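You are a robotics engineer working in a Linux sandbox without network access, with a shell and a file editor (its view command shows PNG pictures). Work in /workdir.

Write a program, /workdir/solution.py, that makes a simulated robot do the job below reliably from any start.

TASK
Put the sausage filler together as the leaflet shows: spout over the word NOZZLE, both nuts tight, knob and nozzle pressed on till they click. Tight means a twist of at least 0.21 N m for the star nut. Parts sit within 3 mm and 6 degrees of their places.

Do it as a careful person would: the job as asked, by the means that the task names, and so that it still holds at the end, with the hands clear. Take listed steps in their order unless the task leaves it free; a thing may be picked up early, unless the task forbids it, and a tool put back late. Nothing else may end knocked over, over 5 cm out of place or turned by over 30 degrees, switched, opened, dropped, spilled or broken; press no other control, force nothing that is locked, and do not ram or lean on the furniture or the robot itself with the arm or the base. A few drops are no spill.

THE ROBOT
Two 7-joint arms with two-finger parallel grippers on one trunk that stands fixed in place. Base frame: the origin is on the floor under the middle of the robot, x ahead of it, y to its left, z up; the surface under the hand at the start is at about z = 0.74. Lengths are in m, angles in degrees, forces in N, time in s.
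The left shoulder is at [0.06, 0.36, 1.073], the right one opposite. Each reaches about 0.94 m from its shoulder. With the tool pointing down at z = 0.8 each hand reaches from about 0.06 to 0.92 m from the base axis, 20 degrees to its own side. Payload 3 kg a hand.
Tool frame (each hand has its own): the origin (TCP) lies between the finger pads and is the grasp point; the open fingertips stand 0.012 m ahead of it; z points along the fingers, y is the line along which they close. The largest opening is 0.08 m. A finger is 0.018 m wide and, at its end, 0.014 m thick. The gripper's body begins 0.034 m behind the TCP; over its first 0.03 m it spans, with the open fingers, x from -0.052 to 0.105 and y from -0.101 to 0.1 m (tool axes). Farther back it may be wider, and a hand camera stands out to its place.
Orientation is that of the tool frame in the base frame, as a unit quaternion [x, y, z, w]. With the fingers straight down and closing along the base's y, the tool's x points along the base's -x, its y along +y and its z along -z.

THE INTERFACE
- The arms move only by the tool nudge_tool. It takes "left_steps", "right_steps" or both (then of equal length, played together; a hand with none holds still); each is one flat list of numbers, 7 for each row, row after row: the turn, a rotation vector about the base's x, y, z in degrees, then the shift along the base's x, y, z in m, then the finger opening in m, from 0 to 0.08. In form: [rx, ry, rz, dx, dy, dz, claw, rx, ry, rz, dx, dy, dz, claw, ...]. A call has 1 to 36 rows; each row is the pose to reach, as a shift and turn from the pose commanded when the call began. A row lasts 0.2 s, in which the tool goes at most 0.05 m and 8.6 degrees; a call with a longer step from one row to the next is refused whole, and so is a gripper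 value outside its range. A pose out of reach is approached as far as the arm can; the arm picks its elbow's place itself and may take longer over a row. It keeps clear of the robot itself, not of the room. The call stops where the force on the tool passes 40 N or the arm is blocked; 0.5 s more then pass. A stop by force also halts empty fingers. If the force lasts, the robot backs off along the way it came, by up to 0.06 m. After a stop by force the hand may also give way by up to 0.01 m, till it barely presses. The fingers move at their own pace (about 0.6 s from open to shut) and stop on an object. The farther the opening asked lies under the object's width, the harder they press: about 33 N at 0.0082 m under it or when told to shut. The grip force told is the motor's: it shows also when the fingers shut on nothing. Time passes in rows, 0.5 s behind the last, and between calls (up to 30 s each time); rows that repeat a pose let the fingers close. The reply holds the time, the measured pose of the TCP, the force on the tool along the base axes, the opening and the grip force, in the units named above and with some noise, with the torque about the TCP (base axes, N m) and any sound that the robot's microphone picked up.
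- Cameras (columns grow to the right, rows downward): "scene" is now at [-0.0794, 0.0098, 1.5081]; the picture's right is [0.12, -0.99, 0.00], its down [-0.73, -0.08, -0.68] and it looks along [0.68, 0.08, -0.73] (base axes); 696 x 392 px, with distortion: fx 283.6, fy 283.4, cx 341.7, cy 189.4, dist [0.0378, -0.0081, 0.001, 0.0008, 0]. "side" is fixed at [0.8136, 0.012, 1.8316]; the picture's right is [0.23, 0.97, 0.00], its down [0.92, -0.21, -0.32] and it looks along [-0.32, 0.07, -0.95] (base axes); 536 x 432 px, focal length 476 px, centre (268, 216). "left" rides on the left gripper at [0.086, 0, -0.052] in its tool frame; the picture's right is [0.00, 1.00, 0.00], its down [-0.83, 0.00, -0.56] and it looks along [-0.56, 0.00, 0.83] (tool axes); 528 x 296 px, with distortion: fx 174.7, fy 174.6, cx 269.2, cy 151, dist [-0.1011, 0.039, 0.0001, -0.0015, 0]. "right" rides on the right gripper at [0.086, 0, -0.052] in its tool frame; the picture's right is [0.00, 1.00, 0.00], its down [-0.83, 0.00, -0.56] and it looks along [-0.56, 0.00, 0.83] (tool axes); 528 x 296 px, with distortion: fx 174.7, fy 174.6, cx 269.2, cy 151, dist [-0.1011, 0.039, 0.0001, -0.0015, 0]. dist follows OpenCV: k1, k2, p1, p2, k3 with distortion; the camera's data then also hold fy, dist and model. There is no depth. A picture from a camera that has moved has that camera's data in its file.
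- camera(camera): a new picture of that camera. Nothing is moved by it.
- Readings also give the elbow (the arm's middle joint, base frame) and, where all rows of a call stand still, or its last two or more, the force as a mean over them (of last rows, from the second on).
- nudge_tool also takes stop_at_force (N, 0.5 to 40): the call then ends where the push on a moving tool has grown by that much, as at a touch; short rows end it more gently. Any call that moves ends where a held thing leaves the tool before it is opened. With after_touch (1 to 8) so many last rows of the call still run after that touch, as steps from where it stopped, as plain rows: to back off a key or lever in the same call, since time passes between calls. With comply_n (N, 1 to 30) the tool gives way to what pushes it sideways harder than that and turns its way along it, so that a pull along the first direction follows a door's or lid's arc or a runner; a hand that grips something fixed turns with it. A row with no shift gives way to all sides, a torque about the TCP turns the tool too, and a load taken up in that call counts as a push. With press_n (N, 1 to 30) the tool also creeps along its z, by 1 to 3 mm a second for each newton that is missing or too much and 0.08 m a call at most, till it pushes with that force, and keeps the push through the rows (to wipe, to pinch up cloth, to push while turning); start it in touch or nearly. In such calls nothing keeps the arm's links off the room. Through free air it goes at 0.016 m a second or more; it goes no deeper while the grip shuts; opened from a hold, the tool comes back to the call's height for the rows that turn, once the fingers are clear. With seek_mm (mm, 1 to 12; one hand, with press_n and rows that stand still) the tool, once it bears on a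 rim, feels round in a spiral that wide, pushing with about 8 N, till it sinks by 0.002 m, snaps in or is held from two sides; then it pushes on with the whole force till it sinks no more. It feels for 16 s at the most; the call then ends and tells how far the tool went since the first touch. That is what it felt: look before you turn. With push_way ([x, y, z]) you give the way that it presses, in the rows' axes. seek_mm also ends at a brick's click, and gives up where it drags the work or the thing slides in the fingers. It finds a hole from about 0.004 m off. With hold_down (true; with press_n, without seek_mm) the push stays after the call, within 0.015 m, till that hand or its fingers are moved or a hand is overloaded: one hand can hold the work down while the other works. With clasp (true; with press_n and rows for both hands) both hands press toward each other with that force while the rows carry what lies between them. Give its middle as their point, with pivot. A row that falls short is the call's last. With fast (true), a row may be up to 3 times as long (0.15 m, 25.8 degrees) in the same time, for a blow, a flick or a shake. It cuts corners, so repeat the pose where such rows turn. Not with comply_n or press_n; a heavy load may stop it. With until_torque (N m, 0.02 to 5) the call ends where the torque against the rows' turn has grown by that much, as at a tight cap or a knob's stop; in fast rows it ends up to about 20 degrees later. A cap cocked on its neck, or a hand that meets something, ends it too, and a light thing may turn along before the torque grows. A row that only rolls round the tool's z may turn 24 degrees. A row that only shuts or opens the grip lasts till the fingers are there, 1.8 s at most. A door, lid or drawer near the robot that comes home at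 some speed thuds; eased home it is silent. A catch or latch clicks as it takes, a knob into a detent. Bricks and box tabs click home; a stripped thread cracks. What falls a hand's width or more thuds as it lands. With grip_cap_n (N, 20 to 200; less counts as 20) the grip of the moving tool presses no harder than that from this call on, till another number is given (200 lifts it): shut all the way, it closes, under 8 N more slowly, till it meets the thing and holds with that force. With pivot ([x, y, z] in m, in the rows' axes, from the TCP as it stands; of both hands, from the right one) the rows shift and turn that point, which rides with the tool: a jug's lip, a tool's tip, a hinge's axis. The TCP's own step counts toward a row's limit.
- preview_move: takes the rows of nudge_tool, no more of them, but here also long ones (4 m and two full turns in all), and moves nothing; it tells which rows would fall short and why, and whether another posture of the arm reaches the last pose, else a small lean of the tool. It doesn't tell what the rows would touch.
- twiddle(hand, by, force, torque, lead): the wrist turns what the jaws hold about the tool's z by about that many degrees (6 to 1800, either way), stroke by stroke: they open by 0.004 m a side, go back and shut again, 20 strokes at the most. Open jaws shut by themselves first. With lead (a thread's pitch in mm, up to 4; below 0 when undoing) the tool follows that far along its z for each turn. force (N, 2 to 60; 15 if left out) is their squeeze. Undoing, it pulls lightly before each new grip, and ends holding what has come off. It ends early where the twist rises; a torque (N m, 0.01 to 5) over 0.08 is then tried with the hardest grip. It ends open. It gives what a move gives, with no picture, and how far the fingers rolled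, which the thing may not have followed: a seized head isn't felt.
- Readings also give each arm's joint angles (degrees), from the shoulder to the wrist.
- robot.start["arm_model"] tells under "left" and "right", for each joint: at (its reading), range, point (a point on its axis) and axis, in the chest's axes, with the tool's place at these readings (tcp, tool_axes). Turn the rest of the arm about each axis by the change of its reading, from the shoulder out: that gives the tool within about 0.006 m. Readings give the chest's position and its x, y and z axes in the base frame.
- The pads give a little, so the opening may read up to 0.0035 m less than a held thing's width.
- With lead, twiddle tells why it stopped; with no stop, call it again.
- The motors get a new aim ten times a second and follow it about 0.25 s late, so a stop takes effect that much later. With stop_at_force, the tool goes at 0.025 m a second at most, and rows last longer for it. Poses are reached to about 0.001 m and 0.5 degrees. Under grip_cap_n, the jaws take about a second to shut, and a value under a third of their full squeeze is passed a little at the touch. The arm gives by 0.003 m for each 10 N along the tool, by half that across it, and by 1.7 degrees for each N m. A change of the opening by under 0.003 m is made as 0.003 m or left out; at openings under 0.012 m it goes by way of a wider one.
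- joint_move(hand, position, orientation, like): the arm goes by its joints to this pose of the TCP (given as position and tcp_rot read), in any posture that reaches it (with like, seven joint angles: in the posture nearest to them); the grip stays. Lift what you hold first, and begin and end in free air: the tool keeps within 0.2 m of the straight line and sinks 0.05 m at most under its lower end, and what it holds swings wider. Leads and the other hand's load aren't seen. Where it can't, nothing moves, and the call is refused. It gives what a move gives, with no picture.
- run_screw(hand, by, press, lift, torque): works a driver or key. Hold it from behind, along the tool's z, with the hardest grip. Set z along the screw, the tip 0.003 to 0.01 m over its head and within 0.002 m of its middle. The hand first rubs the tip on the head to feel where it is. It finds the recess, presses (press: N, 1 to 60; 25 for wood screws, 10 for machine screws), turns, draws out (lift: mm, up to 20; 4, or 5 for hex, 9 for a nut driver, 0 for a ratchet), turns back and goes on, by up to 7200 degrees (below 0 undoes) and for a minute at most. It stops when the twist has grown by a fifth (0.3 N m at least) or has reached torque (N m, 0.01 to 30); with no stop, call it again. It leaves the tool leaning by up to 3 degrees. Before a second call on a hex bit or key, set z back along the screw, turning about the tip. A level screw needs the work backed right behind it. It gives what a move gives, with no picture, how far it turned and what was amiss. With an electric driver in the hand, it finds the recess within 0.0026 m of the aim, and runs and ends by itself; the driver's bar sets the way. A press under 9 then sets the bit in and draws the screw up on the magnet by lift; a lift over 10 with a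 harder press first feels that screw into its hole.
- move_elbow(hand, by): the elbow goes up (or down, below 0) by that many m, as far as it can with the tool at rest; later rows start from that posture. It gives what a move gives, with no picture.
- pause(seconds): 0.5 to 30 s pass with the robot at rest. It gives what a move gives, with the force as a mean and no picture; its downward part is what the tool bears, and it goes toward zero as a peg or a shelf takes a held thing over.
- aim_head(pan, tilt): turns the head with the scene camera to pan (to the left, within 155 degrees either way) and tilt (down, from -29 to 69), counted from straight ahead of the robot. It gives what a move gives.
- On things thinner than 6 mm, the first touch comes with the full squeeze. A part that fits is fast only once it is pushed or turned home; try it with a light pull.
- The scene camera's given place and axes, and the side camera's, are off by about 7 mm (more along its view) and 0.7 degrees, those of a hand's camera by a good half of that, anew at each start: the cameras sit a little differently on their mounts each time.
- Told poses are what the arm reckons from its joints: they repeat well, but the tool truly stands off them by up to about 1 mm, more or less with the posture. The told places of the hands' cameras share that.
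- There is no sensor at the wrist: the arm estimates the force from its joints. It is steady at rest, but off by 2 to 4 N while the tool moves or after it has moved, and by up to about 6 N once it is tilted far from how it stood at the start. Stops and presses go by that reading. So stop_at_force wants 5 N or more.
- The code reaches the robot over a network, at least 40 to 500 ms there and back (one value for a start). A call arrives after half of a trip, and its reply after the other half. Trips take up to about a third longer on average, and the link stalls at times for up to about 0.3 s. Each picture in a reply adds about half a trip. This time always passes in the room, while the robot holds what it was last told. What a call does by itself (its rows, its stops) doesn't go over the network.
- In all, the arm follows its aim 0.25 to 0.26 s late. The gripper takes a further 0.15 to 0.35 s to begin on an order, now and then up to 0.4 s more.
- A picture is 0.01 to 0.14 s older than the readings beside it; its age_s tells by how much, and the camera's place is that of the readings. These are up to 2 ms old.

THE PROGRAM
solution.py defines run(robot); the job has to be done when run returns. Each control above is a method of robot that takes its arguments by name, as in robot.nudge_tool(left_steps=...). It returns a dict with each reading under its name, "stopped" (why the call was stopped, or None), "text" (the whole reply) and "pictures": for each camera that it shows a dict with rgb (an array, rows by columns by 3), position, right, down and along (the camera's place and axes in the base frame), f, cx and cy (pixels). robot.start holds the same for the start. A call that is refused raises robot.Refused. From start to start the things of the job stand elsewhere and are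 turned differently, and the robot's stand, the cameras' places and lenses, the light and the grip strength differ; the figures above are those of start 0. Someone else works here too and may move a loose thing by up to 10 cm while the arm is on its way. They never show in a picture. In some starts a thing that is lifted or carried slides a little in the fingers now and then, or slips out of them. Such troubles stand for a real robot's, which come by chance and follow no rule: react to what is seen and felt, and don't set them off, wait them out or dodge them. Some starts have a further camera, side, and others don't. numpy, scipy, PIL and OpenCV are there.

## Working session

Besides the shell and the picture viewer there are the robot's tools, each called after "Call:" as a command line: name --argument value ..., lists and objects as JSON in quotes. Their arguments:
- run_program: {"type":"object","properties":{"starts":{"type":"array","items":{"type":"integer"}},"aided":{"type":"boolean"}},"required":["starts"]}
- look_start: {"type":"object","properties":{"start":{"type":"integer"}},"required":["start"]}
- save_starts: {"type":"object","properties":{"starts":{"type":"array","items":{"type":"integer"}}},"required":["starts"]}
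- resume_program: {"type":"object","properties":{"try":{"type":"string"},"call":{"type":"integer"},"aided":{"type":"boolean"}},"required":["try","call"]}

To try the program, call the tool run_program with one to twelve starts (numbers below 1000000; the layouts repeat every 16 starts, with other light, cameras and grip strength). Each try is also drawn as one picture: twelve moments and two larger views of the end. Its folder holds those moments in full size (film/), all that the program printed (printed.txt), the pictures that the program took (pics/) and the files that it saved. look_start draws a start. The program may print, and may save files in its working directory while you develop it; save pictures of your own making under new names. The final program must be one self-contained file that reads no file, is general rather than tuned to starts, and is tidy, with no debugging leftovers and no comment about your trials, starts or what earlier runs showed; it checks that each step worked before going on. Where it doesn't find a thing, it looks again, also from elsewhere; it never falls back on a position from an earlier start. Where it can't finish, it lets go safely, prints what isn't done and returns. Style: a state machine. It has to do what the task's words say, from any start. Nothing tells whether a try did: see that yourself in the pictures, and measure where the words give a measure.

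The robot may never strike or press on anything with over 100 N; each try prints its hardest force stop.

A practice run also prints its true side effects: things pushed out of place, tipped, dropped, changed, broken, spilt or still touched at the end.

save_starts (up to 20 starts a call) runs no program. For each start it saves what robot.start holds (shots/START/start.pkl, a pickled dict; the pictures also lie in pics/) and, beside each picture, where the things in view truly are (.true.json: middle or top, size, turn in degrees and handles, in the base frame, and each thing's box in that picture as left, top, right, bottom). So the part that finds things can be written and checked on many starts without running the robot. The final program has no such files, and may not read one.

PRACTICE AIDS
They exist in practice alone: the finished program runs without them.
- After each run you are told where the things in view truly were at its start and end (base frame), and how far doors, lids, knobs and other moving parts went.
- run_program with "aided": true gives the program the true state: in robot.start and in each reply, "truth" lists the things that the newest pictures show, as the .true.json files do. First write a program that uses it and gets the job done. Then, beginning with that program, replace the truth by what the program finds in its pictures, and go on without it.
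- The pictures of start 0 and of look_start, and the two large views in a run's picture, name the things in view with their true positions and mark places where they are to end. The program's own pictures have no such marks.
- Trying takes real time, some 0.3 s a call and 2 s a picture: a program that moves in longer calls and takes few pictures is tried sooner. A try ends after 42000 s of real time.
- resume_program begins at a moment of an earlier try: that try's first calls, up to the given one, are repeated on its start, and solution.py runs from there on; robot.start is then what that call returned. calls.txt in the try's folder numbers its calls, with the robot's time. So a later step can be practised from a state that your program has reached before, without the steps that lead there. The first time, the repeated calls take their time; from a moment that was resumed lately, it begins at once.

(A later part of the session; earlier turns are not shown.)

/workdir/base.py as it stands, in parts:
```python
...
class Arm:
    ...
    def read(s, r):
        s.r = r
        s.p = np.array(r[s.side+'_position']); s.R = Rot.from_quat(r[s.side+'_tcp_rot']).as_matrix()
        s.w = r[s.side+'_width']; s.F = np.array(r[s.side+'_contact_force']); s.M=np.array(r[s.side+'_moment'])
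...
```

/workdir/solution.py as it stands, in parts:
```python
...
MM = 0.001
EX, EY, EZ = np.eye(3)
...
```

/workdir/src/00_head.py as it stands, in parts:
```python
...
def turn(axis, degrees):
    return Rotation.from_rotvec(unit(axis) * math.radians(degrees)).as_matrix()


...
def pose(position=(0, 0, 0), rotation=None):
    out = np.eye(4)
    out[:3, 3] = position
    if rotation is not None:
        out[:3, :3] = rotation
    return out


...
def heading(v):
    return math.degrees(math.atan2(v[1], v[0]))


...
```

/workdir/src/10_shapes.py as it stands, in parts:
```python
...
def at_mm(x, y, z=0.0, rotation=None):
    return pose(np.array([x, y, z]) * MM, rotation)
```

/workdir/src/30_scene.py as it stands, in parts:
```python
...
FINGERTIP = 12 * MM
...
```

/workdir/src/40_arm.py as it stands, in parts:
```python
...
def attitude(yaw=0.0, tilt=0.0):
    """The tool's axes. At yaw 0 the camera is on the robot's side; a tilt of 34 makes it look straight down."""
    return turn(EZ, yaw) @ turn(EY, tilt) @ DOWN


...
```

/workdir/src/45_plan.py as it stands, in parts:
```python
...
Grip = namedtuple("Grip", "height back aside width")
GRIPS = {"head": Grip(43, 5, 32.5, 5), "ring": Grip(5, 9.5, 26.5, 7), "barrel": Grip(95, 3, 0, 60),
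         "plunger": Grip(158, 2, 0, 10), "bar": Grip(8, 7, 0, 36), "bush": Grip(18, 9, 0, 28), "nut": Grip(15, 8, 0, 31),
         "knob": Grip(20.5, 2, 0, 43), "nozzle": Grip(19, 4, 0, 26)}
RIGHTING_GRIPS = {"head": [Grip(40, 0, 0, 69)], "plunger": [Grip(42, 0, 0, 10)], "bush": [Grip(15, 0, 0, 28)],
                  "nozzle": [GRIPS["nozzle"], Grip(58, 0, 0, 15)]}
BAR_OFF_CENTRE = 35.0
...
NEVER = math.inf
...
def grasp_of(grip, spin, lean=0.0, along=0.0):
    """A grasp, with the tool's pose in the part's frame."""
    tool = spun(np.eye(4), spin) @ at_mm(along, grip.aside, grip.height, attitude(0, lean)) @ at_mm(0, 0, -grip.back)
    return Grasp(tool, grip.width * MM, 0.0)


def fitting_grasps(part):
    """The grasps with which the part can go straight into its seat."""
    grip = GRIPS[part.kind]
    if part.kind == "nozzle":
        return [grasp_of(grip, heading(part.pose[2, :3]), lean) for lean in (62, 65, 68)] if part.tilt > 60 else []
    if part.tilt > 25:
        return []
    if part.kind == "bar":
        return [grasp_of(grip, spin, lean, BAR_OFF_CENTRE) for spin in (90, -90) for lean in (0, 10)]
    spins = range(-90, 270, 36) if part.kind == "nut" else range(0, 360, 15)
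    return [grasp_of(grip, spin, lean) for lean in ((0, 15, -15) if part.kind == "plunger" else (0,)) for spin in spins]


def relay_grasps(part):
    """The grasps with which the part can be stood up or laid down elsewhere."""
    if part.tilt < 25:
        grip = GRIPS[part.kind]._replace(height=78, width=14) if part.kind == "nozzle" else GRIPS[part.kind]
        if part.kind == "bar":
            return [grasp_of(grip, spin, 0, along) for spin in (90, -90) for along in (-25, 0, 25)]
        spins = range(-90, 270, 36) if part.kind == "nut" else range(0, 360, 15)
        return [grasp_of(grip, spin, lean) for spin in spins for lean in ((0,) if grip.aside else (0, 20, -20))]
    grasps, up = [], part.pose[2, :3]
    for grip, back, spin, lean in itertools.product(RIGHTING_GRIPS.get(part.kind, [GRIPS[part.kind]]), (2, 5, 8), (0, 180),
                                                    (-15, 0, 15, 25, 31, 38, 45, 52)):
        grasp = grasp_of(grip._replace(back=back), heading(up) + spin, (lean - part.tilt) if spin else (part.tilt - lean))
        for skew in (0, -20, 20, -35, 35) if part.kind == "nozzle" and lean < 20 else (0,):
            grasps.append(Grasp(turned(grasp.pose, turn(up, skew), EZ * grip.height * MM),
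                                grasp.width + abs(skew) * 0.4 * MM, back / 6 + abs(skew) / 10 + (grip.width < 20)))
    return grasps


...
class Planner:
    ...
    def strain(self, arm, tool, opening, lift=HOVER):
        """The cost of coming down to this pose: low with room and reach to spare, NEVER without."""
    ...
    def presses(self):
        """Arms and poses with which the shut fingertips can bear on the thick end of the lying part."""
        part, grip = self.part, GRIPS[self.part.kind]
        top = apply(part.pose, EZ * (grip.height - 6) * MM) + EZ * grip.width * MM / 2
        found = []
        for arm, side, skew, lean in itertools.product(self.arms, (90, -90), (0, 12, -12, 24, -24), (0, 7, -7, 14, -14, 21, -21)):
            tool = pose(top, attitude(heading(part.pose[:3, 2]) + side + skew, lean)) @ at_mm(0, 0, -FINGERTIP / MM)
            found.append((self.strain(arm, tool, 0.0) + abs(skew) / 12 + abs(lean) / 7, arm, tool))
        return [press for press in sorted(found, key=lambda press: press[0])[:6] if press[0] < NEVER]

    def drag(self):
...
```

```bash
cd /workdir; for f in exp/m2.py exp/m3.py exp/m4.py exp/m5.py; do echo "## $f"; cat $f; done; echo; cat t15.py t17.py t18.py t19.py
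```

```text
## exp/m2.py
def tup(rig,name):
    rig.call('camera',camera='scene'); note('TRUTH',name,[(t['centre'],t['yaw'],t['tilt']) for t in truth(rig,name)])
def still(A,**o): return A.play([A.pose]*10,**o)
def main(robot):
    rig=Rig(robot); L,R=rig.arms; st,views=survey(rig); S=st[:3,3]
    def T(goal,h,yaw):
        t=goal@inverse(h); return turned(t,turn(EZ,yaw-(heading(t[:3,1])-90)),goal[:3,3])
    h=pick(rig,L,'head',seed(rig,'head'),lambda p:pose(apply(p,[-0.0325,0,0.048]),attitude(-90)),0.024,views)
    goal=shifted(st,[0,0,0.016]); t=goal@inverse(h); over(L,t,1.02); precise(L,shifted(t,[0,0,0.02]))
    h=held(L,'head',h); st=refit(L,'stand',st,[('head',L.pose@h)]); goal=shifted(st,[0,0,0.016]); t=goal@inverse(h)
    precise(L,shifted(t,[0,0,0.008])); lower(L,t); L.grip(0.02); L.shift([0,0,0.04]); head=refit(L,'head',goal,[]); L.shift([0,0,0.12]); tup(rig,'head')
    h=pick(rig,L,'ring',seed(rig,'ring'),lambda p:pose(p[:3,3]+[-0.0265,0,0.0145],attitude(-90)),0.024,views)
    goal=shifted(head,[0,0,0.047]); t=T(goal,h,-90); over(L,t,1.02); precise(L,shifted(t,[0,0,0.015]))
    h=held(L,'ring',h); head=refit(L,'head',head,[('ring',L.pose@h)]); goal=shifted(head,[0,0,0.047]); t=T(goal,h,-90)
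    precise(L,shifted(t,[0,0,0.004])); lower(L,t,force=6); L.shift([0,0,0.001]); L.grip(0.02); L.shift([0,0,0.04]); refit(L,'ring',shifted(head,[0,0,0.033]),[('head',head)]); L.shift([0,0,0.12]); tup(rig,'ring')
    h=pick(rig,L,'barrel',seed(rig,'barrel'),lambda p:pose(p[:3,3]+[0,0,0.098],attitude(-90)),0.08,views)
    goal=shifted(head,[0,0,0.038]); t=T(goal,h,-90); over(L,t,1.07); precise(L,shifted(t,[0,0,0.025]))
    h=held(L,'barrel',h); refit(L,'head',head,[('barrel',L.pose@h)]); t=T(goal,h,-90)
    precise(L,shifted(t,[0,0,0.012])); lower(L,t); still(L,press_n=15); L.grip(0.08); L.shift([0,0,0.05]); barrel=refit(L,'barrel',goal,[('head',head)]); tup(rig,'barrel')
    h=pick(rig,L,'plunger',seed(rig,'plunger'),lambda p:pose(p[:3,3]+[0,0,0.160],attitude(-90)),0.04,views)
    goal=shifted(barrel,[0,0,0.105]); t=T(goal,h,-90); over(L,t,1.12); precise(L,shifted(t,[0,0,0.015]))
    h=held(L,'plunger',h); barrel=refit(L,'barrel',barrel,[('plunger',L.pose@h)]); t=T(shifted(barrel,[0,0,0.105]),h,-90)
    precise(L,shifted(t,[0,0,0.004])); home=shifted(t,[0,0,-0.105])
    for f in (10,15,20,25):
        lower(L,home,force=f)
        if L.position[2]<home[2,3]+0.003: break
    still(L,press_n=12); held(L,'plunger',h); L.grip(0.04); L.shift([0,0,0.05]); pl=refit(L,'plunger',barrel,[('barrel',barrel)]); tup(rig,'plunger'); park(L)
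    # bar
    h=pick(rig,R,'bar',seed(rig,'bar'),lambda p:pose(apply(p,[0,0.032,0.015]),attitude(90+heading(p[:3,0]))),0.06,views)
    goal=shifted(st,[0,0,0.188]); t=goal@inverse(h); over(R,t,1.03); precise(R,shifted(t,[0,0,0.04]))
    h=held(R,'bar',h); st=refit(R,'stand',st,[('bar',R.pose@h),('barrel',barrel),('head',head)]); t=shifted(st,[0,0,0.188])@inverse(h)
    precise(R,shifted(t,[0,0,0.012])); h=held(R,'bar',h); st=refit(R,'stand',st,[('bar',R.pose@h),('barrel',barrel),('head',head)]); t=shifted(st,[0,0,0.188])@inverse(h)
    precise(R,shifted(t,[0,0,0.003])); s=lower(R,shifted(t,[0,0,-0.0285]),force=8)
    if R.position[2]>t[2,3]-0.01: still(R,press_n=8,seek_mm=4); lower(R,shifted(pose([*R.position[:2],t[2,3]],t[:3,:3]),[0,0,-0.0285]),force=8)
    held(R,'bar',h); R.grip(0.05); R.shift([0,0,0.07]); bar=refit(R,'bar',shifted(st,[0,0,0.1595]),[]); tup(rig,'bar')
    # bush
    h=pick(rig,R,'bush',seed(rig,'bush'),lambda p:pose(p[:3,3]+[0,0,0.0265],attitude(0)),0.045,views)
    goal=shifted(pl,[0,0,0.167]); t=T(goal,h,0); over(R,t,1.03); precise(R,shifted(t,[0,0,0.015]))
    h=held(R,'bush',h); pl=refit(R,'plunger',pl,[('bush',R.pose@h),('bar',bar),('barrel',barrel)]); t=T(shifted(pl,[0,0,0.167]),h,0)
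    precise(R,shifted(t,[0,0,0.003])); lower(R,shifted(t,[0,0,-0.058]),force=8)
    if R.position[2]>t[2,3]-0.01: still(R,press_n=8,seek_mm=4); lower(R,shifted(pose([*R.position[:2],t[2,3]],t[:3,:3]),[0,0,-0.058]),force=8)
    still(R,press_n=20); held(R,'bush',h); R.grip(0.04); R.shift([0,0,0.06]); tup(rig,'bush')
    # nut
    h=pick(rig,R,'nut',seed(rig,'nut',1),lambda p:pose(p[:3,3]+[0,0,0.023],attitude(wrap(heading(p[:3,0])-90,36))),0.048,views)
    goal=st@at_mm(0,-55,188); t=T(goal,h,0); over(R,t,1.03); precise(R,shifted(t,[0,0,0.012]))
    h=held(R,'nut',h); st=refit(R,'stand',st,[('nut',R.pose@h),('bar',bar),('barrel',barrel),('head',head)]); t=T(st@at_mm(0,-55,188),h,0)
    precise(R,shifted(t,[0,0,0.003])); lower(R,shifted(t,[0,0,-0.016]),force=6); held(R,'nut',h); tup(rig,'nut')
    for k in range(3):
        rig.call('twiddle',hand='right',by=360,lead=1.25,torque=0.3); tup(rig,'nut'); R.look()
## exp/m3.py
M={'left': [0.0003541467665813208, -0.0035957295901345586, -0.0005501305466842106, -0.0031704602064134327, -0.0017647247533076466, -0.003135849122035069, 0.0011668784158095], 'right': [0.0002954966072286868, -0.0035279811969386047, 0.00648551895509295, 0.0032194017715001812, 0.0018585046824885717, 0.001414926886068409, -0.0007161193893449012]}
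T0=[{'name': 'outlet head', 'centre': [0.599, 0.25, 0.775], 'size': [0.069, 0.047, 0.09], 'yaw': -90.0, 'tilt': 90, 'foot_top_z': [0.752, 0.799], 'box': [287, 170, 307, 195]}, {'name': 'sealing ring', 'centre': [0.445, 0.25, 0.762], 'size': [0.06, 0.06, 0.005], 'yaw': -90.0, 'tilt': 0, 'foot_top_z': [0.76, 0.765], 'box': [277, 212, 296, 227]}, {'name': 'filler barrel', 'centre': [0.562, 0.452, 0.804], 'size': [0.06, 0.06, 0.105], 'yaw': 8.0, 'tilt': 0, 'foot_top_z': [0.752, 0.857], 'box': [222, 163, 248, 196]}, {'name': 'plunger', 'centre': [0.673, 0.441, 0.835], 'size': [0.052, 0.052, 0.167], 'yaw': -85.0, 'tilt': 0, 'foot_top_z': [0.752, 0.919], 'box': [241, 133, 260, 174]}, {'name': 'cross bar', 'centre': [0.62, -0.25, 0.772], 'size': [0.14, 0.036, 0.012], 'yaw': -90.0, 'tilt': 0, 'foot_top_z': [0.766, 0.778], 'box': [419, 184, 461, 197]}, {'name': 'guide bush', 'centre': [0.455, 0.078, 0.762], 'size': [0.028, 0.028, 0.02], 'yaw': 57.0, 'tilt': 0, 'foot_top_z': [0.752, 0.772], 'box': [336, 217, 344, 226]}, {'name': 'star nut', 'centre': [0.598, -0.121, 0.763], 'size': [0.032, 0.03, 0.022], 'yaw': -30.0, 'tilt': 0, 'foot_top_z': [0.752, 0.773], 'box': [397, 189, 406, 198]}, {'name': 'star nut', 'centre': [0.471, -0.075, 0.763], 'size': [0.032, 0.03, 0.022], 'yaw': -2.0, 'tilt': 0, 'foot_top_z': [0.752, 0.773], 'box': [383, 217, 394, 227]}, {'name': 'plunger knob', 'centre': [0.614, -0.391, 0.767], 'size': [0.044, 0.044, 0.03], 'yaw': 55.0, 'tilt': 0, 'foot_top_z': [0.752, 0.782], 'box': [476, 189, 490, 202]}, {'name': 'filling nozzle', 'centre': [0.445, -0.245, 0.763], 'size': [0.026, 0.026, 0.085], 'yaw': -27.0, 'tilt': 95, 'foot_top_z': [0.746, 0.78], 'box': [434, 223, 450, 247]}, {'name': 'filler stand', 'centre': [0.595, 0.03, 0.846], 'size': [0.18, 0.11, 0.188], 'yaw':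 -90.0, 'tilt': 0, 'foot_top_z': [0.752, 0.94], 'box': [332, 151, 384, 206]}, {'name': 'grey chopping board', 'centre': [0.535, 0.03, 0.753], 'size': [0.86, 0.32, 0.026], 'yaw': -90.0, 'tilt': 0, 'foot_top_z': [0.74, 0.766], 'box': [218, 166, 501, 263]}, {'name': 'leaflet', 'centre': [0.839, -0.001, 0.873], 'size': [0.42, 0.193, 0.265], 'yaw': -87.0, 'tilt': 0, 'foot_top_z': [0.74, 1.005], 'box': [317, 84, 435, 170]}]

def tup(rig,name):
    rig.call('camera',camera='scene'); note('TRUTH',name,[(t['centre'],t['yaw'],t['tilt']) for t in truth(rig,name)])
def still(A,n=10,**o): return A.play([A.pose]*n,**o)
def T(goal,h,yaw):
    t=goal@inverse(h); return turned(t,turn(EZ,yaw-(heading(t[:3,1])-90)),goal[:3,3])
def main(robot):
    rig=Rig(robot); L,R=rig.arms; rig.robot.start['truth']=T0
    for A in rig.arms: A.mount=np.array(M[A.side]); A.look()
    st=pose([0.5953,0.0298,0.7516]); bar=st@at_mm(0,0,159.5); barrel=st@at_mm(0,0,54.5); head=st@at_mm(0,0,16); pl=barrel
    R.claw=0.047
    for k in range(2):
        r=rig.call('twiddle',hand='right',by=1080,lead=1.25,torque=0.3); tup(rig,'nut')
    R.claw=R.opening; R.shift([0,0,0.07])
    h=pick(rig,R,'nut',seed(rig,'nut',0),lambda p:pose(p[:3,3]+[0,0,0.023],attitude(wrap(heading(p[:3,0])-90+72,36)+72)),0.048,[])
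    goal=st@at_mm(0,55,188); t=T(goal,h,0); over(R,t,1.03); precise(R,shifted(t,[0,0,0.012]))
    h=held(R,'nut',h); st=refit(R,'stand',st,[('nut',R.pose@h),('bar',bar),('barrel',barrel),('head',head)]); t=T(st@at_mm(0,55,188),h,0)
    precise(R,shifted(t,[0,0,0.003])); lower(R,shifted(t,[0,0,-0.016]),force=6); held(R,'nut',h); tup(rig,'nut')
    r=rig.call('twiddle',hand='right',by=1800,lead=1.25,torque=0.3); tup(rig,'nut')
    r=rig.call('twiddle',hand='right',by=720,lead=1.25,torque=0.3); tup(rig,'nut')
    R.claw=R.opening; R.shift([0,0,0.07])
    h=pick(rig,R,'knob',seed(rig,'knob',0),lambda p:pose(p[:3,3]+[0,0,0.024],attitude(0)),0.062,[])
    goal=shifted(pl,[0,0,0.167]); t=T(goal,h,0); over(R,t,1.04); precise(R,shifted(t,[0,0,0.015]))
    h=held(R,'knob',h); pl=refit(R,'plunger',pl,[('knob',R.pose@h),('bar',bar),('barrel',barrel),('bush',st@at_mm(0,0,161.5))]); t=T(shifted(pl,[0,0,0.167]),h,0)
    precise(R,shifted(t,[0,0,0.003])); lower(R,shifted(t,[0,0,-0.02]),force=6); tup(rig,'knob')
    for f in (10,15,20,25,30): still(R,press_n=f)
    held(R,'knob',h); R.grip(0.06); R.shift([0,0,0.05]); tup(rig,'knob'); park(R)
## exp/m4.py
M={'left': [0.0003541467665813208, -0.0035957295901345586, -0.0005501305466842106, -0.0031704602064134327, -0.0017647247533076466, -0.003135849122035069, 0.0011668784158095], 'right': [0.0002954966072286868, -0.0035279811969386047, 0.00648551895509295, 0.0032194017715001812, 0.0018585046824885717, 0.001414926886068409, -0.0007161193893449012]}
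T0=[{'name': 'outlet head', 'centre': [0.599, 0.25, 0.775], 'size': [0.069, 0.047, 0.09], 'yaw': -90.0, 'tilt': 90, 'foot_top_z': [0.752, 0.799], 'box': [287, 170, 307, 195]}, {'name': 'sealing ring', 'centre': [0.445, 0.25, 0.762], 'size': [0.06, 0.06, 0.005], 'yaw': -90.0, 'tilt': 0, 'foot_top_z': [0.76, 0.765], 'box': [277, 212, 296, 227]}, {'name': 'filler barrel', 'centre': [0.562, 0.452, 0.804], 'size': [0.06, 0.06, 0.105], 'yaw': 8.0, 'tilt': 0, 'foot_top_z': [0.752, 0.857], 'box': [222, 163, 248, 196]}, {'name': 'plunger', 'centre': [0.673, 0.441, 0.835], 'size': [0.052, 0.052, 0.167], 'yaw': -85.0, 'tilt': 0, 'foot_top_z': [0.752, 0.919], 'box': [241, 133, 260, 174]}, {'name': 'cross bar', 'centre': [0.62, -0.25, 0.772], 'size': [0.14, 0.036, 0.012], 'yaw': -90.0, 'tilt': 0, 'foot_top_z': [0.766, 0.778], 'box': [419, 184, 461, 197]}, {'name': 'guide bush', 'centre': [0.455, 0.078, 0.762], 'size': [0.028, 0.028, 0.02], 'yaw': 57.0, 'tilt': 0, 'foot_top_z': [0.752, 0.772], 'box': [336, 217, 344, 226]}, {'name': 'star nut', 'centre': [0.598, -0.121, 0.763], 'size': [0.032, 0.03, 0.022], 'yaw': -30.0, 'tilt': 0, 'foot_top_z': [0.752, 0.773], 'box': [397, 189, 406, 198]}, {'name': 'star nut', 'centre': [0.471, -0.075, 0.763], 'size': [0.032, 0.03, 0.022], 'yaw': -2.0, 'tilt': 0, 'foot_top_z': [0.752, 0.773], 'box': [383, 217, 394, 227]}, {'name': 'plunger knob', 'centre': [0.614, -0.391, 0.767], 'size': [0.044, 0.044, 0.03], 'yaw': 55.0, 'tilt': 0, 'foot_top_z': [0.752, 0.782], 'box': [476, 189, 490, 202]}, {'name': 'filling nozzle', 'centre': [0.445, -0.245, 0.763], 'size': [0.026, 0.026, 0.085], 'yaw': -27.0, 'tilt': 95, 'foot_top_z': [0.746, 0.78], 'box': [434, 223, 450, 247]}, {'name': 'filler stand', 'centre': [0.595, 0.03, 0.846], 'size': [0.18, 0.11, 0.188], 'yaw':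 -90.0, 'tilt': 0, 'foot_top_z': [0.752, 0.94], 'box': [332, 151, 384, 206]}, {'name': 'grey chopping board', 'centre': [0.535, 0.03, 0.753], 'size': [0.86, 0.32, 0.026], 'yaw': -90.0, 'tilt': 0, 'foot_top_z': [0.74, 0.766], 'box': [218, 166, 501, 263]}, {'name': 'leaflet', 'centre': [0.839, -0.001, 0.873], 'size': [0.42, 0.193, 0.265], 'yaw': -87.0, 'tilt': 0, 'foot_top_z': [0.74, 1.005], 'box': [317, 84, 435, 170]}]

def tup(rig,name):
    rig.call('camera',camera='scene'); note('TRUTH',name,[(t['centre'],t['yaw'],t['tilt']) for t in truth(rig,name)])
def still(A,n=10,**o): return A.play([A.pose]*n,**o)
def T(goal,h,yaw):
    t=goal@inverse(h); return turned(t,turn(EZ,yaw-(heading(t[:3,1])-90)),goal[:3,3])
def main(robot):
    rig=Rig(robot); L,R=rig.arms; rig.robot.start['truth']=T0
    for A in rig.arms: A.mount=np.array(M[A.side]); A.look()
    st=pose([0.5953,0.0298,0.7516]); bar=st@at_mm(0,0,159.5); barrel=st@at_mm(0,0,54.5); head=st@at_mm(0,0,16); pl=barrel
    R.claw=0.047
    R.claw=R.opening; n1=R.pose; R.shift([0,0,0.07])
    h=pick(rig,R,'nut',seed(rig,'nut',0),lambda p:pose(p[:3,3]+[0,0,0.023],attitude(wrap(heading(p[:3,0])-90+72,36)+72)),0.048,[])
    goal=st@at_mm(0,55,188); t=T(goal,h,0); over(R,t,1.03); precise(R,shifted(t,[0,0,0.012]))
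    h=held(R,'nut',h); st=refit(R,'stand',st,[('nut',R.pose@h),('bar',bar),('barrel',barrel),('head',head)]); t=T(st@at_mm(0,55,188),h,0)
    precise(R,shifted(t,[0,0,0.003])); lower(R,shifted(t,[0,0,-0.016]),force=6); held(R,'nut',h); tup(rig,'nut')
    def seen(y):
        v=R.look(); g=pose([*(st@at_mm(0,y))[:2,3],R.position[2]-0.023]); oth=[(SHAPES['bar'],bar)]
        g=search(SHAPES['nut'],g,[v],lattice((0,1),(0,1),(0.004,0.001)),range(0,72,6),oth); p=fit(SHAPES['nut'],g,[v],leeway([.0005,.0005,.003],[1,1,5]),oth); note('nut seen',show(p),agreement(SHAPES['nut'],p,[v],oth)); LOG[-1]['items']=[('nut',p),('bar',bar)]
        refit(R,'bar',bar,[('nut',p),('bush',st@at_mm(0,0,161.5))])
    for k in range(5):
        r=rig.call('twiddle',hand='right',by=360,lead=1.25,torque=0.3); tup(rig,'nut'); seen(55)
    note([k for k in r if not k.startswith(('left','right'))])
    R.claw=R.opening; n2=R.pose; R.shift([0,0,0.05]); over(R,n1,1.0); precise(R,n1); seen(-55)
    for k in range(5):
        r=rig.call('twiddle',hand='right',by=360,lead=1.25,torque=0.3); tup(rig,'nut'); seen(-55)
        if r['stopped']: break
    tup(rig,'bar')
    R.claw=R.opening; n1=R.pose; R.shift([0,0,0.05]); over(R,n2,1.0); precise(R,n2)
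    for k in range(3):
        r=rig.call('twiddle',hand='right',by=360,lead=1.25,torque=0.3); tup(rig,'nut'); seen(55)
        if r['stopped']: break
    tup(rig,'bar')
    R.claw=R.opening; R.shift([0,0,0.07])
    h=pick(rig,R,'knob',seed(rig,'knob',0),lambda p:pose(p[:3,3]+[0,0,0.022],attitude(0)),0.062,[])
    goal=shifted(pl,[0,0,0.167]); t=T(goal,h,0); over(R,t,1.04); precise(R,shifted(t,[0,0,0.015]))
    h=held(R,'knob',h); pl=refit(R,'plunger',pl,[('knob',R.pose@h),('bar',bar),('barrel',barrel),('bush',st@at_mm(0,0,161.5))]); t=T(shifted(pl,[0,0,0.167]),h,0)
    precise(R,shifted(t,[0,0,0.001]))
    for f in (5,8,12,16,20): still(R,n=20,press_n=f)
    held(R,'knob',h); R.grip(0.06); R.shift([0,0,0.05]); tup(rig,'knob'); park(R)
## exp/m5.py
M={'left': [0.0003541467665813208, -0.0035957295901345586, -0.0005501305466842106, -0.0031704602064134327, -0.0017647247533076466, -0.003135849122035069, 0.0011668784158095], 'right': [0.0002954966072286868, -0.0035279811969386047, 0.00648551895509295, 0.0032194017715001812, 0.0018585046824885717, 0.001414926886068409, -0.0007161193893449012]}
T0=[{'name': 'outlet head', 'centre': [0.599, 0.25, 0.775], 'size': [0.069, 0.047, 0.09], 'yaw': -90.0, 'tilt': 90, 'foot_top_z': [0.752, 0.799], 'box': [287, 170, 307, 195]}, {'name': 'sealing ring', 'centre': [0.445, 0.25, 0.762], 'size': [0.06, 0.06, 0.005], 'yaw': -90.0, 'tilt': 0, 'foot_top_z': [0.76, 0.765], 'box': [277, 212, 296, 227]}, {'name': 'filler barrel', 'centre': [0.562, 0.452, 0.804], 'size': [0.06, 0.06, 0.105], 'yaw': 8.0, 'tilt': 0, 'foot_top_z': [0.752, 0.857], 'box': [222, 163, 248, 196]}, {'name': 'plunger', 'centre': [0.673, 0.441, 0.835], 'size': [0.052, 0.052, 0.167], 'yaw': -85.0, 'tilt': 0, 'foot_top_z': [0.752, 0.919], 'box': [241, 133, 260, 174]}, {'name': 'cross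 bar', 'centre': [0.62, -0.25, 0.772], 'size': [0.14, 0.036, 0.012], 'yaw': -90.0, 'tilt': 0, 'foot_top_z': [0.766, 0.778], 'box': [419, 184, 461, 197]}, {'name': 'guide bush', 'centre': [0.455, 0.078, 0.762], 'size': [0.028, 0.028, 0.02], 'yaw': 57.0, 'tilt': 0, 'foot_top_z': [0.752, 0.772], 'box': [336, 217, 344, 226]}, {'name': 'star nut', 'centre': [0.598, -0.121, 0.763], 'size': [0.032, 0.03, 0.022], 'yaw': -30.0, 'tilt': 0, 'foot_top_z': [0.752, 0.773], 'box': [397, 189, 406, 198]}, {'name': 'star nut', 'centre': [0.471, -0.075, 0.763], 'size': [0.032, 0.03, 0.022], 'yaw': -2.0, 'tilt': 0, 'foot_top_z': [0.752, 0.773], 'box': [383, 217, 394, 227]}, {'name': 'plunger knob', 'centre': [0.614, -0.391, 0.767], 'size': [0.044, 0.044, 0.03], 'yaw': 55.0, 'tilt': 0, 'foot_top_z': [0.752, 0.782], 'box': [476, 189, 490, 202]}, {'name': 'filling nozzle', 'centre': [0.445, -0.245, 0.763], 'size': [0.026, 0.026, 0.085], 'yaw': -27.0, 'tilt': 95, 'foot_top_z': [0.746, 0.78], 'box': [434, 223, 450, 247]}, {'name': 'filler stand', 'centre': [0.595, 0.03, 0.846], 'size': [0.18, 0.11, 0.188], 'yaw': -90.0, 'tilt': 0, 'foot_top_z': [0.752, 0.94], 'box': [332, 151, 384, 206]}, {'name': 'grey chopping board', 'centre': [0.535, 0.03, 0.753], 'size': [0.86, 0.32, 0.026], 'yaw': -90.0, 'tilt': 0, 'foot_top_z': [0.74, 0.766], 'box': [218, 166, 501, 263]}, {'name': 'leaflet', 'centre': [0.839, -0.001, 0.873], 'size': [0.42, 0.193, 0.265], 'yaw': -87.0, 'tilt': 0, 'foot_top_z': [0.74, 1.005], 'box': [317, 84, 435, 170]}]

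def tup(rig,name):
    rig.call('camera',camera='scene'); note('TRUTH',name,[(t['centre'],t['yaw'],t['tilt']) for t in truth(rig,name)])
def still(A,n=10,**o): return A.play([A.pose]*n,**o)
def T(goal,h,yaw):
    t=goal@inverse(h); return turned(t,turn(EZ,yaw-(heading(t[:3,1])-90)),goal[:3,3])
def main(robot):
    rig=Rig(robot); L,R=rig.arms; rig.robot.start['truth']=T0
    for A in rig.arms: A.mount=np.array(M[A.side]); A.look()
    st=pose([0.5953,0.0298,0.7516]); bar=st@at_mm(0,0,159.5); barrel=st@at_mm(0,0,54.5); head=st@at_mm(0,0,16); pl=barrel
    tup(rig,'nozzle'); t=truth(rig,'nozzle')[0]; note(t)
    sh=SHAPES['nozzle']; c=np.array(t['centre']); vs=[]
    for yaw in (0,60):
        R.move(looking_at(c,attitude(yaw,15),0.2),claw=0.08,rest=2); vs.append(R.look())
    best=None
    for hd in range(0,360,10):
        Rm=turn(EZ,hd)@turn(EY,95); g=pose(c-Rm@[0,0,0.0425],Rm); p=fit(sh,g,vs,leeway([.003,.003,.001],[2,2,6])); a=agreement(sh,p,vs)
        if best is None or a>best[0]: best=(a,p)
    p=best[1]; ax=p[:3,2]; note('nozzle',best[0],mm(p[:3,3]),ax)
    yaw=wrap(heading(ax)+180-45)+45
    Rm=attitude(yaw,-29); t=pose(apply(p,[0,0,0.024])-Rm[:,2]*0.004,Rm); note('yaw',yaw,R.slack(t))
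    R.move(shifted(t,[0,0,0.08]),claw=0.044); precise(R,shifted(t,[0,0,0.02])); lower(R,t,extra=0,force=6); R.grip(0); h=inverse(R.pose)@p; R.shift([0,0,0.04],step=0.015,rest=2)
    h=held(R,'nozzle',h)
    def goal(out):
        g=head@at_mm(-38-out,0,19); ax=h[:3,2]; side=unit(EY-ax*ax[1])
        Rt=np.array([-g[:3,0],g[:3,1],np.cross(-g[:3,0],g[:3,1])]).T@np.array([ax,side,np.cross(ax,side)])
        return pose(g[:3,3]-Rt@h[:3,3],Rt)
    t=goal(45); R.move(shifted(R.pose,[0,0,0.04]),shifted(t,[0,0,0.06]),t,rest=2); note('tilt',angle(t[:3,2],-EZ))
    for out in (45,24):
        precise(R,goal(out)); h=held(R,'nozzle',h); v=R.look(); oth=[(SHAPES['nozzle'],R.pose@h),(SHAPES['barrel'],barrel)]
        head2=fit(SHAPES['head'],head,[v],leeway([.0005,.002,.001],[0.1,0.1,3]),oth); note('head',show(head2),agreement(SHAPES['head'],head2,[v],oth)); head=head2; LOG[-1]['items']=[('head',head),('nozzle',R.pose@h)]
    precise(R,goal(20)); precise(R,goal(19)); way=[float(x) for x in head[:3,0]]
    s=R.move(goal(2),step=0.003,stop_at_force=6,rest=0); note('left',mm(R.position-goal(0)[:3,3])); tup(rig,'stand'); tup(rig,'nozzle')
    for f in (5,8,11,14,18,22,26):
        still(R,n=10,press_n=f,push_way=way); note('left',mm(R.position-goal(0)[:3,3])); tup(rig,'stand'); tup(rig,'nozzle')
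        if R.position[0]>goal(-6)[0,3]: break
    held(R,'nozzle',h); R.grip(0.04); R.shift([-0.02,0,0.05]); park(R); tup(rig,'nozzle')

exec(open('/workdir/dev.py').read())
TP=pickle.load(open('tmp/trueposes.pkl','rb'))
for k in map(int,sys.argv[1:]):
    t0=time.time(); vs,st=surveys(k); S=st[:3,3]; T=truths(k); b=[t for t in T if 'chopping' in t['name']][0]; B=pose([*b['centre'][:2],st[2,3]])
    pts=apply(B,lattice((0.14,0.02),(0.4,0.02),(0,1)))
    for g in (vs[:6],vs[6:]):
        grey=np.median(np.vstack([v.tones(pts[v.sees(pts)]) for v in g]),0)
        for v in g: v.grey=grey.astype(np.float32)
    near=[vs[i] for i in (3,4,5,9,10,11)]
    Lf=search(SHAPES['leaflet'],[spun(B@at_mm(330,0,-12),y) for y in range(-16,17,2)],near[::2]+near[-1:],lattice((0.08,0.004),(0.12,0.006),(0,1)),most=60)[0]
    sc=Scene(B,pickle.load(open("/workdir/tmp/boards.pkl","rb"))[k][1],st); others=[(SHAPES['stand'],st),(SHAPES['leaflet'],Lf)]
    M=Mosaic(vs,B[:3,3]-[0.24,0.6,0],B[:3,3]+[0.34,0.6,0]); o=f'{k} '
    for kind in list(LOOKS)+['nut']:
        p,m=find(kind,M,sc,others); _,m2=find(kind,M,sc,others+[(SHAPES[kind],p)]+[(SHAPES[kk],q) for kk,q,_ in TP[k] if kk==kind]) if 0 else (0,0); others.append((SHAPES[kind],p)); sh=SHAPES[kind]
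        d,a=min((np.linalg.norm(apply(p,sh.middle)-apply(q,sh.middle)),angle(p[:3,2],q[:3,2])) for kk,q,_ in TP[k]+[('holder',st@at_mm(-150,-200),0)] if kk==kind)
        o+=f"{kind[:4]} {m:.2f}"+(f"!{d*1e3:.0f}mm/{a:.0f} " if d>0.003 or a>5 else " ")+(f"y{heading(p[:3,0]):.0f} " if kind=='head' else "")
    print(o,f'{time.time()-t0:.0f}s',flush=True)
exec(open('/workdir/dev.py').read())
out={}
for k in range(16):
    t0=time.time(); vs,st=surveys(k); T=truths(k); b=[t for t in T if 'chopping' in t['name']][0]; lf=[t for t in T if 'leaflet' in t['name']]
    pts=lattice((0.085,0.005),(0.12,0.005),(0,1)); pts=apply(st,pts[np.max(np.abs(pts[:,:2])-[0.055,0.09],1)>0.01])
    for g in (vs[:6],vs[6:]):
        grey=np.median(np.vstack([v.tones(pts[v.sees(pts)]) for v in g]),0)
        for v in g: v.grey=grey.astype(np.float32)
    B=find_board(vs,st); t1=time.time(); near=[vs[i] for i in (3,4,5,9,10,11)]; Lf=find_leaflet(near,B); w=facing_the_word(near,spun(st,180))
    pts=apply(B,lattice((0.14,0.02),(0.4,0.02),(0,1))); d=np.median(np.vstack([v.tones(pts[v.sees(pts)]) for v in vs]),0)
    P=apply(st,SHAPES['stand'].painted[:,:3]); P=P[SHAPES['stand'].painted[:,5]>0.9]
    print(k,np.round((B[:3,3]-[*b['centre'][:2],0.752])*1e3,1),f"{heading(B[:3,0]):.1f} leaf {agreement(SHAPES['leaflet'],Lf,near):.2f}",np.round((Lf[:3,3]-[*lf[0]['centre'][:2],0.74])*1e3) if lf else '',round(heading(w[:3,0]),1),d.round(2),np.median(np.vstack([v.tones(P[v.sees(P)]) for v in near]),0).round(2),f"{merit('stand',st,near,()):.2f} {t1-t0:.0f} {time.time()-t1:.0f}")
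    out[k]=(B,Lf)
pickle.dump(out,open('tmp/boards.pkl','wb'))
import pickle; S=pickle.load(open('shots/0/start.pkl','rb')); print({k:v for k,v in S['arm_model']['left'].items() if k in('range','at')})
exec(open('/workdir/dev.py').read())
def desc(P,step,p):
    if not p: return 'NONE'
    t=P.part.pose@p.grasp.pose; lean=angle(t[:3,2],-EZ); h=held_by(p.grasp)
    s=P.seating(p.arm,step,h)[1] if p.direct else P.put_down(p.arm,h,p.grasp.width,P.spots())[1]; sr=P.room(p.arm.boxes(s,p.grasp.width+0.011))[0]
    return f"{p.arm.side[0]}{'' if p.direct else '*'}{p.cost:.0f}"+(f"/r{p.room*1e3:.0f}" if p.room<0.008 else '')+(f"/s{sr*1e3:.0f}" if sr<0.008 and k==0 else '')+(f"/l{lean:.0f}>{angle(s[:3,2],-EZ):.0f}" if lean>3 else '')+(f"/t{angle((s@h)[:3,2],EZ):.0f}/w{p.grasp.width*1e3:.0f}" if not p.direct else '')
for k in map(int,sys.argv[1:]):
    t0=time.time(); sc,rig=true_scene(k); o=f'{k} '; sc0=sc; sc.loose.sort(key=lambda t:t.pose[1,3])
    for step in STEPS:
        part=[t for t in sc.loose if t.kind==step.kind][0]; P=Planner(sc,rig.arms,part); p=P.plan(step,True); o+=f"{step.kind[:4]}:{desc(P,step,p)}"
        if not p or p.room<AMPLE: P0=Planner(sc0,rig.arms,part); o+=f"[now {desc(P0,step,P0.plan(step,False))} later {desc(P,step,P.plan(step,False))}]"
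        sc=sc.after([step],[part]); o+=' '
    print(o,f'{time.time()-t0:.0f}s',flush=True)
exec(open('/workdir/dev.py').read())
for k in (4,11,15):
    t0=time.time(); sc,rig=true_scene(k); part=[t for t in sc.loose if t.kind=='nozzle'][0]; P=Planner(sc,rig.arms,part)
    print(k,part.middle,heading(part.pose[:3,2]),'wall gap',gap(apply(part.pose,part.shape.cloud),sc.walls),[(round(c,1),a.side,round(a.split(t)[1]),round(angle(t[:3,2],-EZ)),round(P.room(a.boxes(t,0))[0]*1e3)) for c,a,t in P.presses()])
    d=P.drag(); print('   ',d and (d[0].side,d[0].split(d[1]),d[2],heading(d[2])),time.time()-t0)
```

View /workdir/start0/pics/000_scene.png

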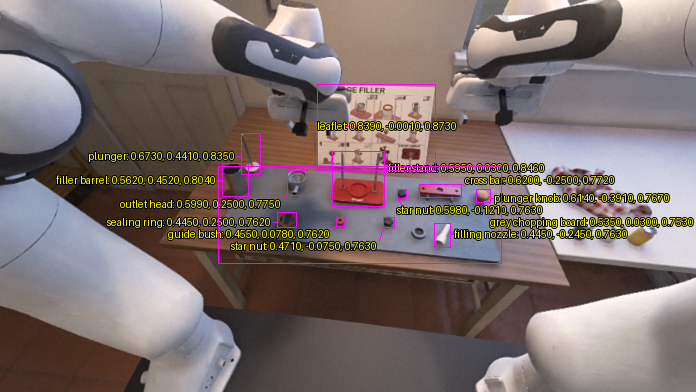

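```bash
cd /workdir; python3 - <<'E'
import re
p='src/45_plan.py'; s=open(p).read()
s=s.replace('''"nozzle": [GRIPS["nozzle"], Grip(58, 0, 0, 15)]}''','''"nozzle": [GRIPS["nozzle"], Grip(44, 0, 0, 18), Grip(58, 0, 0, 15)]}''')
s=s.replace('''(0, -20, 20, -35, 35) if''','''(0, -20, 20, -35, 35, -45, 45) if''')
s=s.replace('''        for arm, side, skew, lean in itertools.product(self.arms, (90, -90), (0, 12, -12, 24, -24), (0, 7, -7, 14, -14, 21, -21)):
            tool = pose(top, attitude(heading(part.pose[:3, 2]) + side + skew, lean)) @ at_mm(0, 0, -FINGERTIP / MM)
            found.append((self.strain(arm, tool, 0.0) + abs(skew) / 12 + abs(lean) / 7, arm, tool))
        return [press for press in sorted(found, key=lambda press: press[0])[:6] if press[0] < NEVER]
''','''        for arm, side, skew, lean, roll in itertools.product(self.arms, (90, -90), (0, 15, -15), range(-30, 31, 10), (0, 15, -15, 28, -28)):
            rotation = attitude(heading(part.pose[:3, 2]) + side + skew, lean) @ turn(EX, roll)
            tool = pose(top, rotation) @ at_mm(0, 0, -FINGERTIP / MM)
            found.append((self.strain(arm, tool, 0.0) + abs(skew) / 12 + abs(lean) / 7 + abs(roll) / 9, arm, tool))
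        return [press for press in sorted(found, key=lambda press: press[0])[:12] if press[0] < NEVER]
''')
s=s.replace('''        return [grasp_of(grip, spin, lean, BAR_OFF_CENTRE) for spin in (90, -90) for lean in (0, 10)]''','''        return [grasp_of(grip, spin, lean, BAR_OFF_CENTRE)._replace(cost=lean / 5) for spin in (90, -90) for lean in (0, 10)]''')
open(p,'w').write(s)
E
export OMP_NUM_THREADS=1 OPENBLAS_NUM_THREADS=1; (python3 t19.py > tmp/a.txt 2>&1 &) ; python3 t18.py 0 4 11 15 2 5 6 7; cat tmp/a.txt; cat t22.py | head -30
```

```text
0 head:l5/s6 ring:l8/s2 barr:l4 plun:l4 bar:r6/s4 bush:l8/s1 nut:r4 nut:r4 knob:r4 nozz:r11/s6/l32>28  3s
4 head:NONE[now l*4/t0/w5 later l*4/t0/w5] ring:l8 barr:l4 plun:l4 bar:r8 bush:r8 nut:r4 nut:r4 knob:r4 nozz:NONE[now NONE later NONE]  10s
11 head:l5 ring:l8 barr:l4 plun:l5/l15>15 bar:r6 bush:l10/l5>0 nut:r4 nut:r4 knob:r4 nozz:NONE[now NONE later NONE]  13s
15 head:l5 ring:l8 barr:r8 plun:l4 bar:r6 bush:l8 nut:r4 nut:l6/l11>0 knob:l4 nozz:NONE[now l*15/l15>12/t95/w36 later NONE]  15s
2 head:l6 ring:l8 barr:l5 plun:l5/l15>15 bar:r6 bush:NONE[now r*20/r6/t90/w28 later r*20/r6/t90/w28] nut:r4 nut:r4 knob:r4 nozz:r11/l32>28  6s
5 head:r6 ring:l8 barr:l4 plun:r4 bar:r6 bush:r9 nut:NONE[now r*10/l31>30/t0/w31 later r*11/l31>30/t0/w31] nut:r5 knob:r4 nozz:NONE[now r*10/t95/w23 later r*10/t95/w23]  38s
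6 head:l5 ring:l8 barr:NONE[now l*10/l31>61/t0/w60 later l*10/l31>61/t0/w60] plun:l4 bar:NONE[now r*4/t0/w36 later r*4/t0/w36] bush:r11 nut:NONE[now r*12/l31>52/t6/w31 later r*11/l31>52/t6/w31] nut:NONE[now r*4/t0/w31 later r*4/t0/w31] knob:l4 nozz:NONE[now r*10/t95/w23 later r*10/t95/w23]  31s
7 head:l9/r2[now l*4/t0/w5 later l*4/t0/w5] ring:l8 barr:l4 plun:l4 bar:r7 bush:r9 nut:r4 nut:r4 knob:NONE[now r*8/l15>45/t0/w43 later r*8/l15>45/t0/w43] nozz:NONE[now r*7/t95/w26 later r*6/t95/w26]  23s
4 [ 0.7782 -0.0646  0.7518] 98.45905117850221 wall gap 0.005180625640794953 [(np.float64(9.1), 'right', 13, 34, 7), (np.float64(11.2), 'right', -4, 30, 2), (np.float64(14.8), 'right', 16, 40, 1), (np.float64(15.0), 'right', 177, 33, 2), (np.float64(15.6), 'right', 31, 40, 1)]
    ('right', (array([ 0.4696, -0.2152,  0.    ]), -4.041716663380072), array([ 0.0097, -0.1597,  0.    ]), -86.54094882149779) 1.7850840091705322
11 [ 0.6533 -0.0575  0.7507] 103.92779070293187 wall gap 0.0024738272860259855 [(np.float64(6.4), 'right', -1, 20, 14), (np.float64(6.4), 'right', 14, 30, 13), (np.float64(6.8), 'right', 14, 20, 5), (np.float64(7.1), 'right', 17, 25, 10), (np.float64(7.3), 'left', 14, 10, 3), (np.float64(8.0), 'right', 11, 25, 8), (np.float64(8.0), 'right', 26, 25, 12), (np.float64(8.0), 'right', -1, 30, 11), (np.float64(8.6), 'right', 0, 18, 4), (np.float64(8.7), 'left', 17, 25, 10), (np.float64(8.8), 'right', 18, 33, 8), (np.float64(9.5), 'right', 10, 33, 5)]
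    ('right', (array([-0.0065, -0.349 ,  0.    ]), -1.0722092970681274), array([ 0.0096, -0.1397,  0.    ]), -86.07220929706814) 3.9326136112213135
15 [0.6339 0.0557 0.7615] 63.23901307569699 wall gap 0.03863246091609033 [(np.float64(4.6), 'left', -12, 0, 6), (np.float64(4.8), 'left', -12, 10, 16), (np.float64(5.2), 'right', -12, 0, 6), (np.float64(5.3), 'right', -12, 10, 16), (np.float64(5.8), 'left', -27, 20, 8), (np.float64(5.8), 'right', 168, 0, 6), (np.float64(6.1), 'left', -192, 0, 6), (np.float64(6.1), 'left', -12, 20, 18), (np.float64(6.5), 'left', -28, 18, 6), (np.float64(6.6), 'right', -27, 20, 8), (np.float64(6.7), 'right', -12, 20, 18), (np.float64(6.7), 'left', -12, 15, 5)]
    ('right', (array([0., 0., 0.]), 168.23901307569693), array([-0.0049, -0.1599,  0.    ]), -91.76098692430297) 7.159078359603882
exec(open('/workdir/dev.py').read())
rng=np.random.default_rng(0)
def opt(f,lo,hi,n=1500):
    lo,hi=np.array(lo,float),np.array(hi,float); X=rng.uniform(lo,hi,(n,len(lo))); S=np.array([f(x) for x in X]); out=[]
    for i in np.argsort(-S)[:3]:
        x,s=X[i],S[i]
        for j in range(250):
            y=np.clip(x+rng.normal(0,0.06*(1-j/270),len(lo))*(hi-lo),lo,hi); t=f(y)
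            if t>s: x,s=y,t
        out.append((round(s*1e3,1),np.round(x).tolist()))
    return max(out)
k=int(sys.argv[1]); sc,rig=true_scene(k); part=[t for t in sc.loose if t.kind=='nozzle'][0]; P=Planner(sc,rig.arms,part); hd=heading(part.pose[:3,2])
for arm in rig.arms:
  for side in (0,180):
    def f(x):
        h,skew,lean,roll,back=x; c=apply(part.pose,EZ*h*MM); t=pose(c,attitude(hd+side+skew,lean)@turn(EX,roll))@at_mm(0,0,-back)
        r,fl=P.room(arm.boxes(t,(np.interp(h,[24,48,85],[26,16,13])+abs(skew)*0.4+12)*MM)); return min(r,fl*5,arm.slack(t))
    def g(x):
        skew,lean,roll=x; top=apply(part.pose,EZ*0.013)+EZ*0.013; t=pose(top,attitude(hd+side+90+skew,lean)@turn(EX,roll))@at_mm(0,-14*np.sign(roll)*0,-14)
        r,fl=P.room(arm.boxes(t,0)); return min(r,fl*5,arm.slack(t))
    print(k,arm.side,side,'grip',opt(f,[12,-45,-35,-25,2],[75,45,45,25,9],500),'press',opt(g,[-30,-30,-35],[30,30,35],300),flush=True)
```

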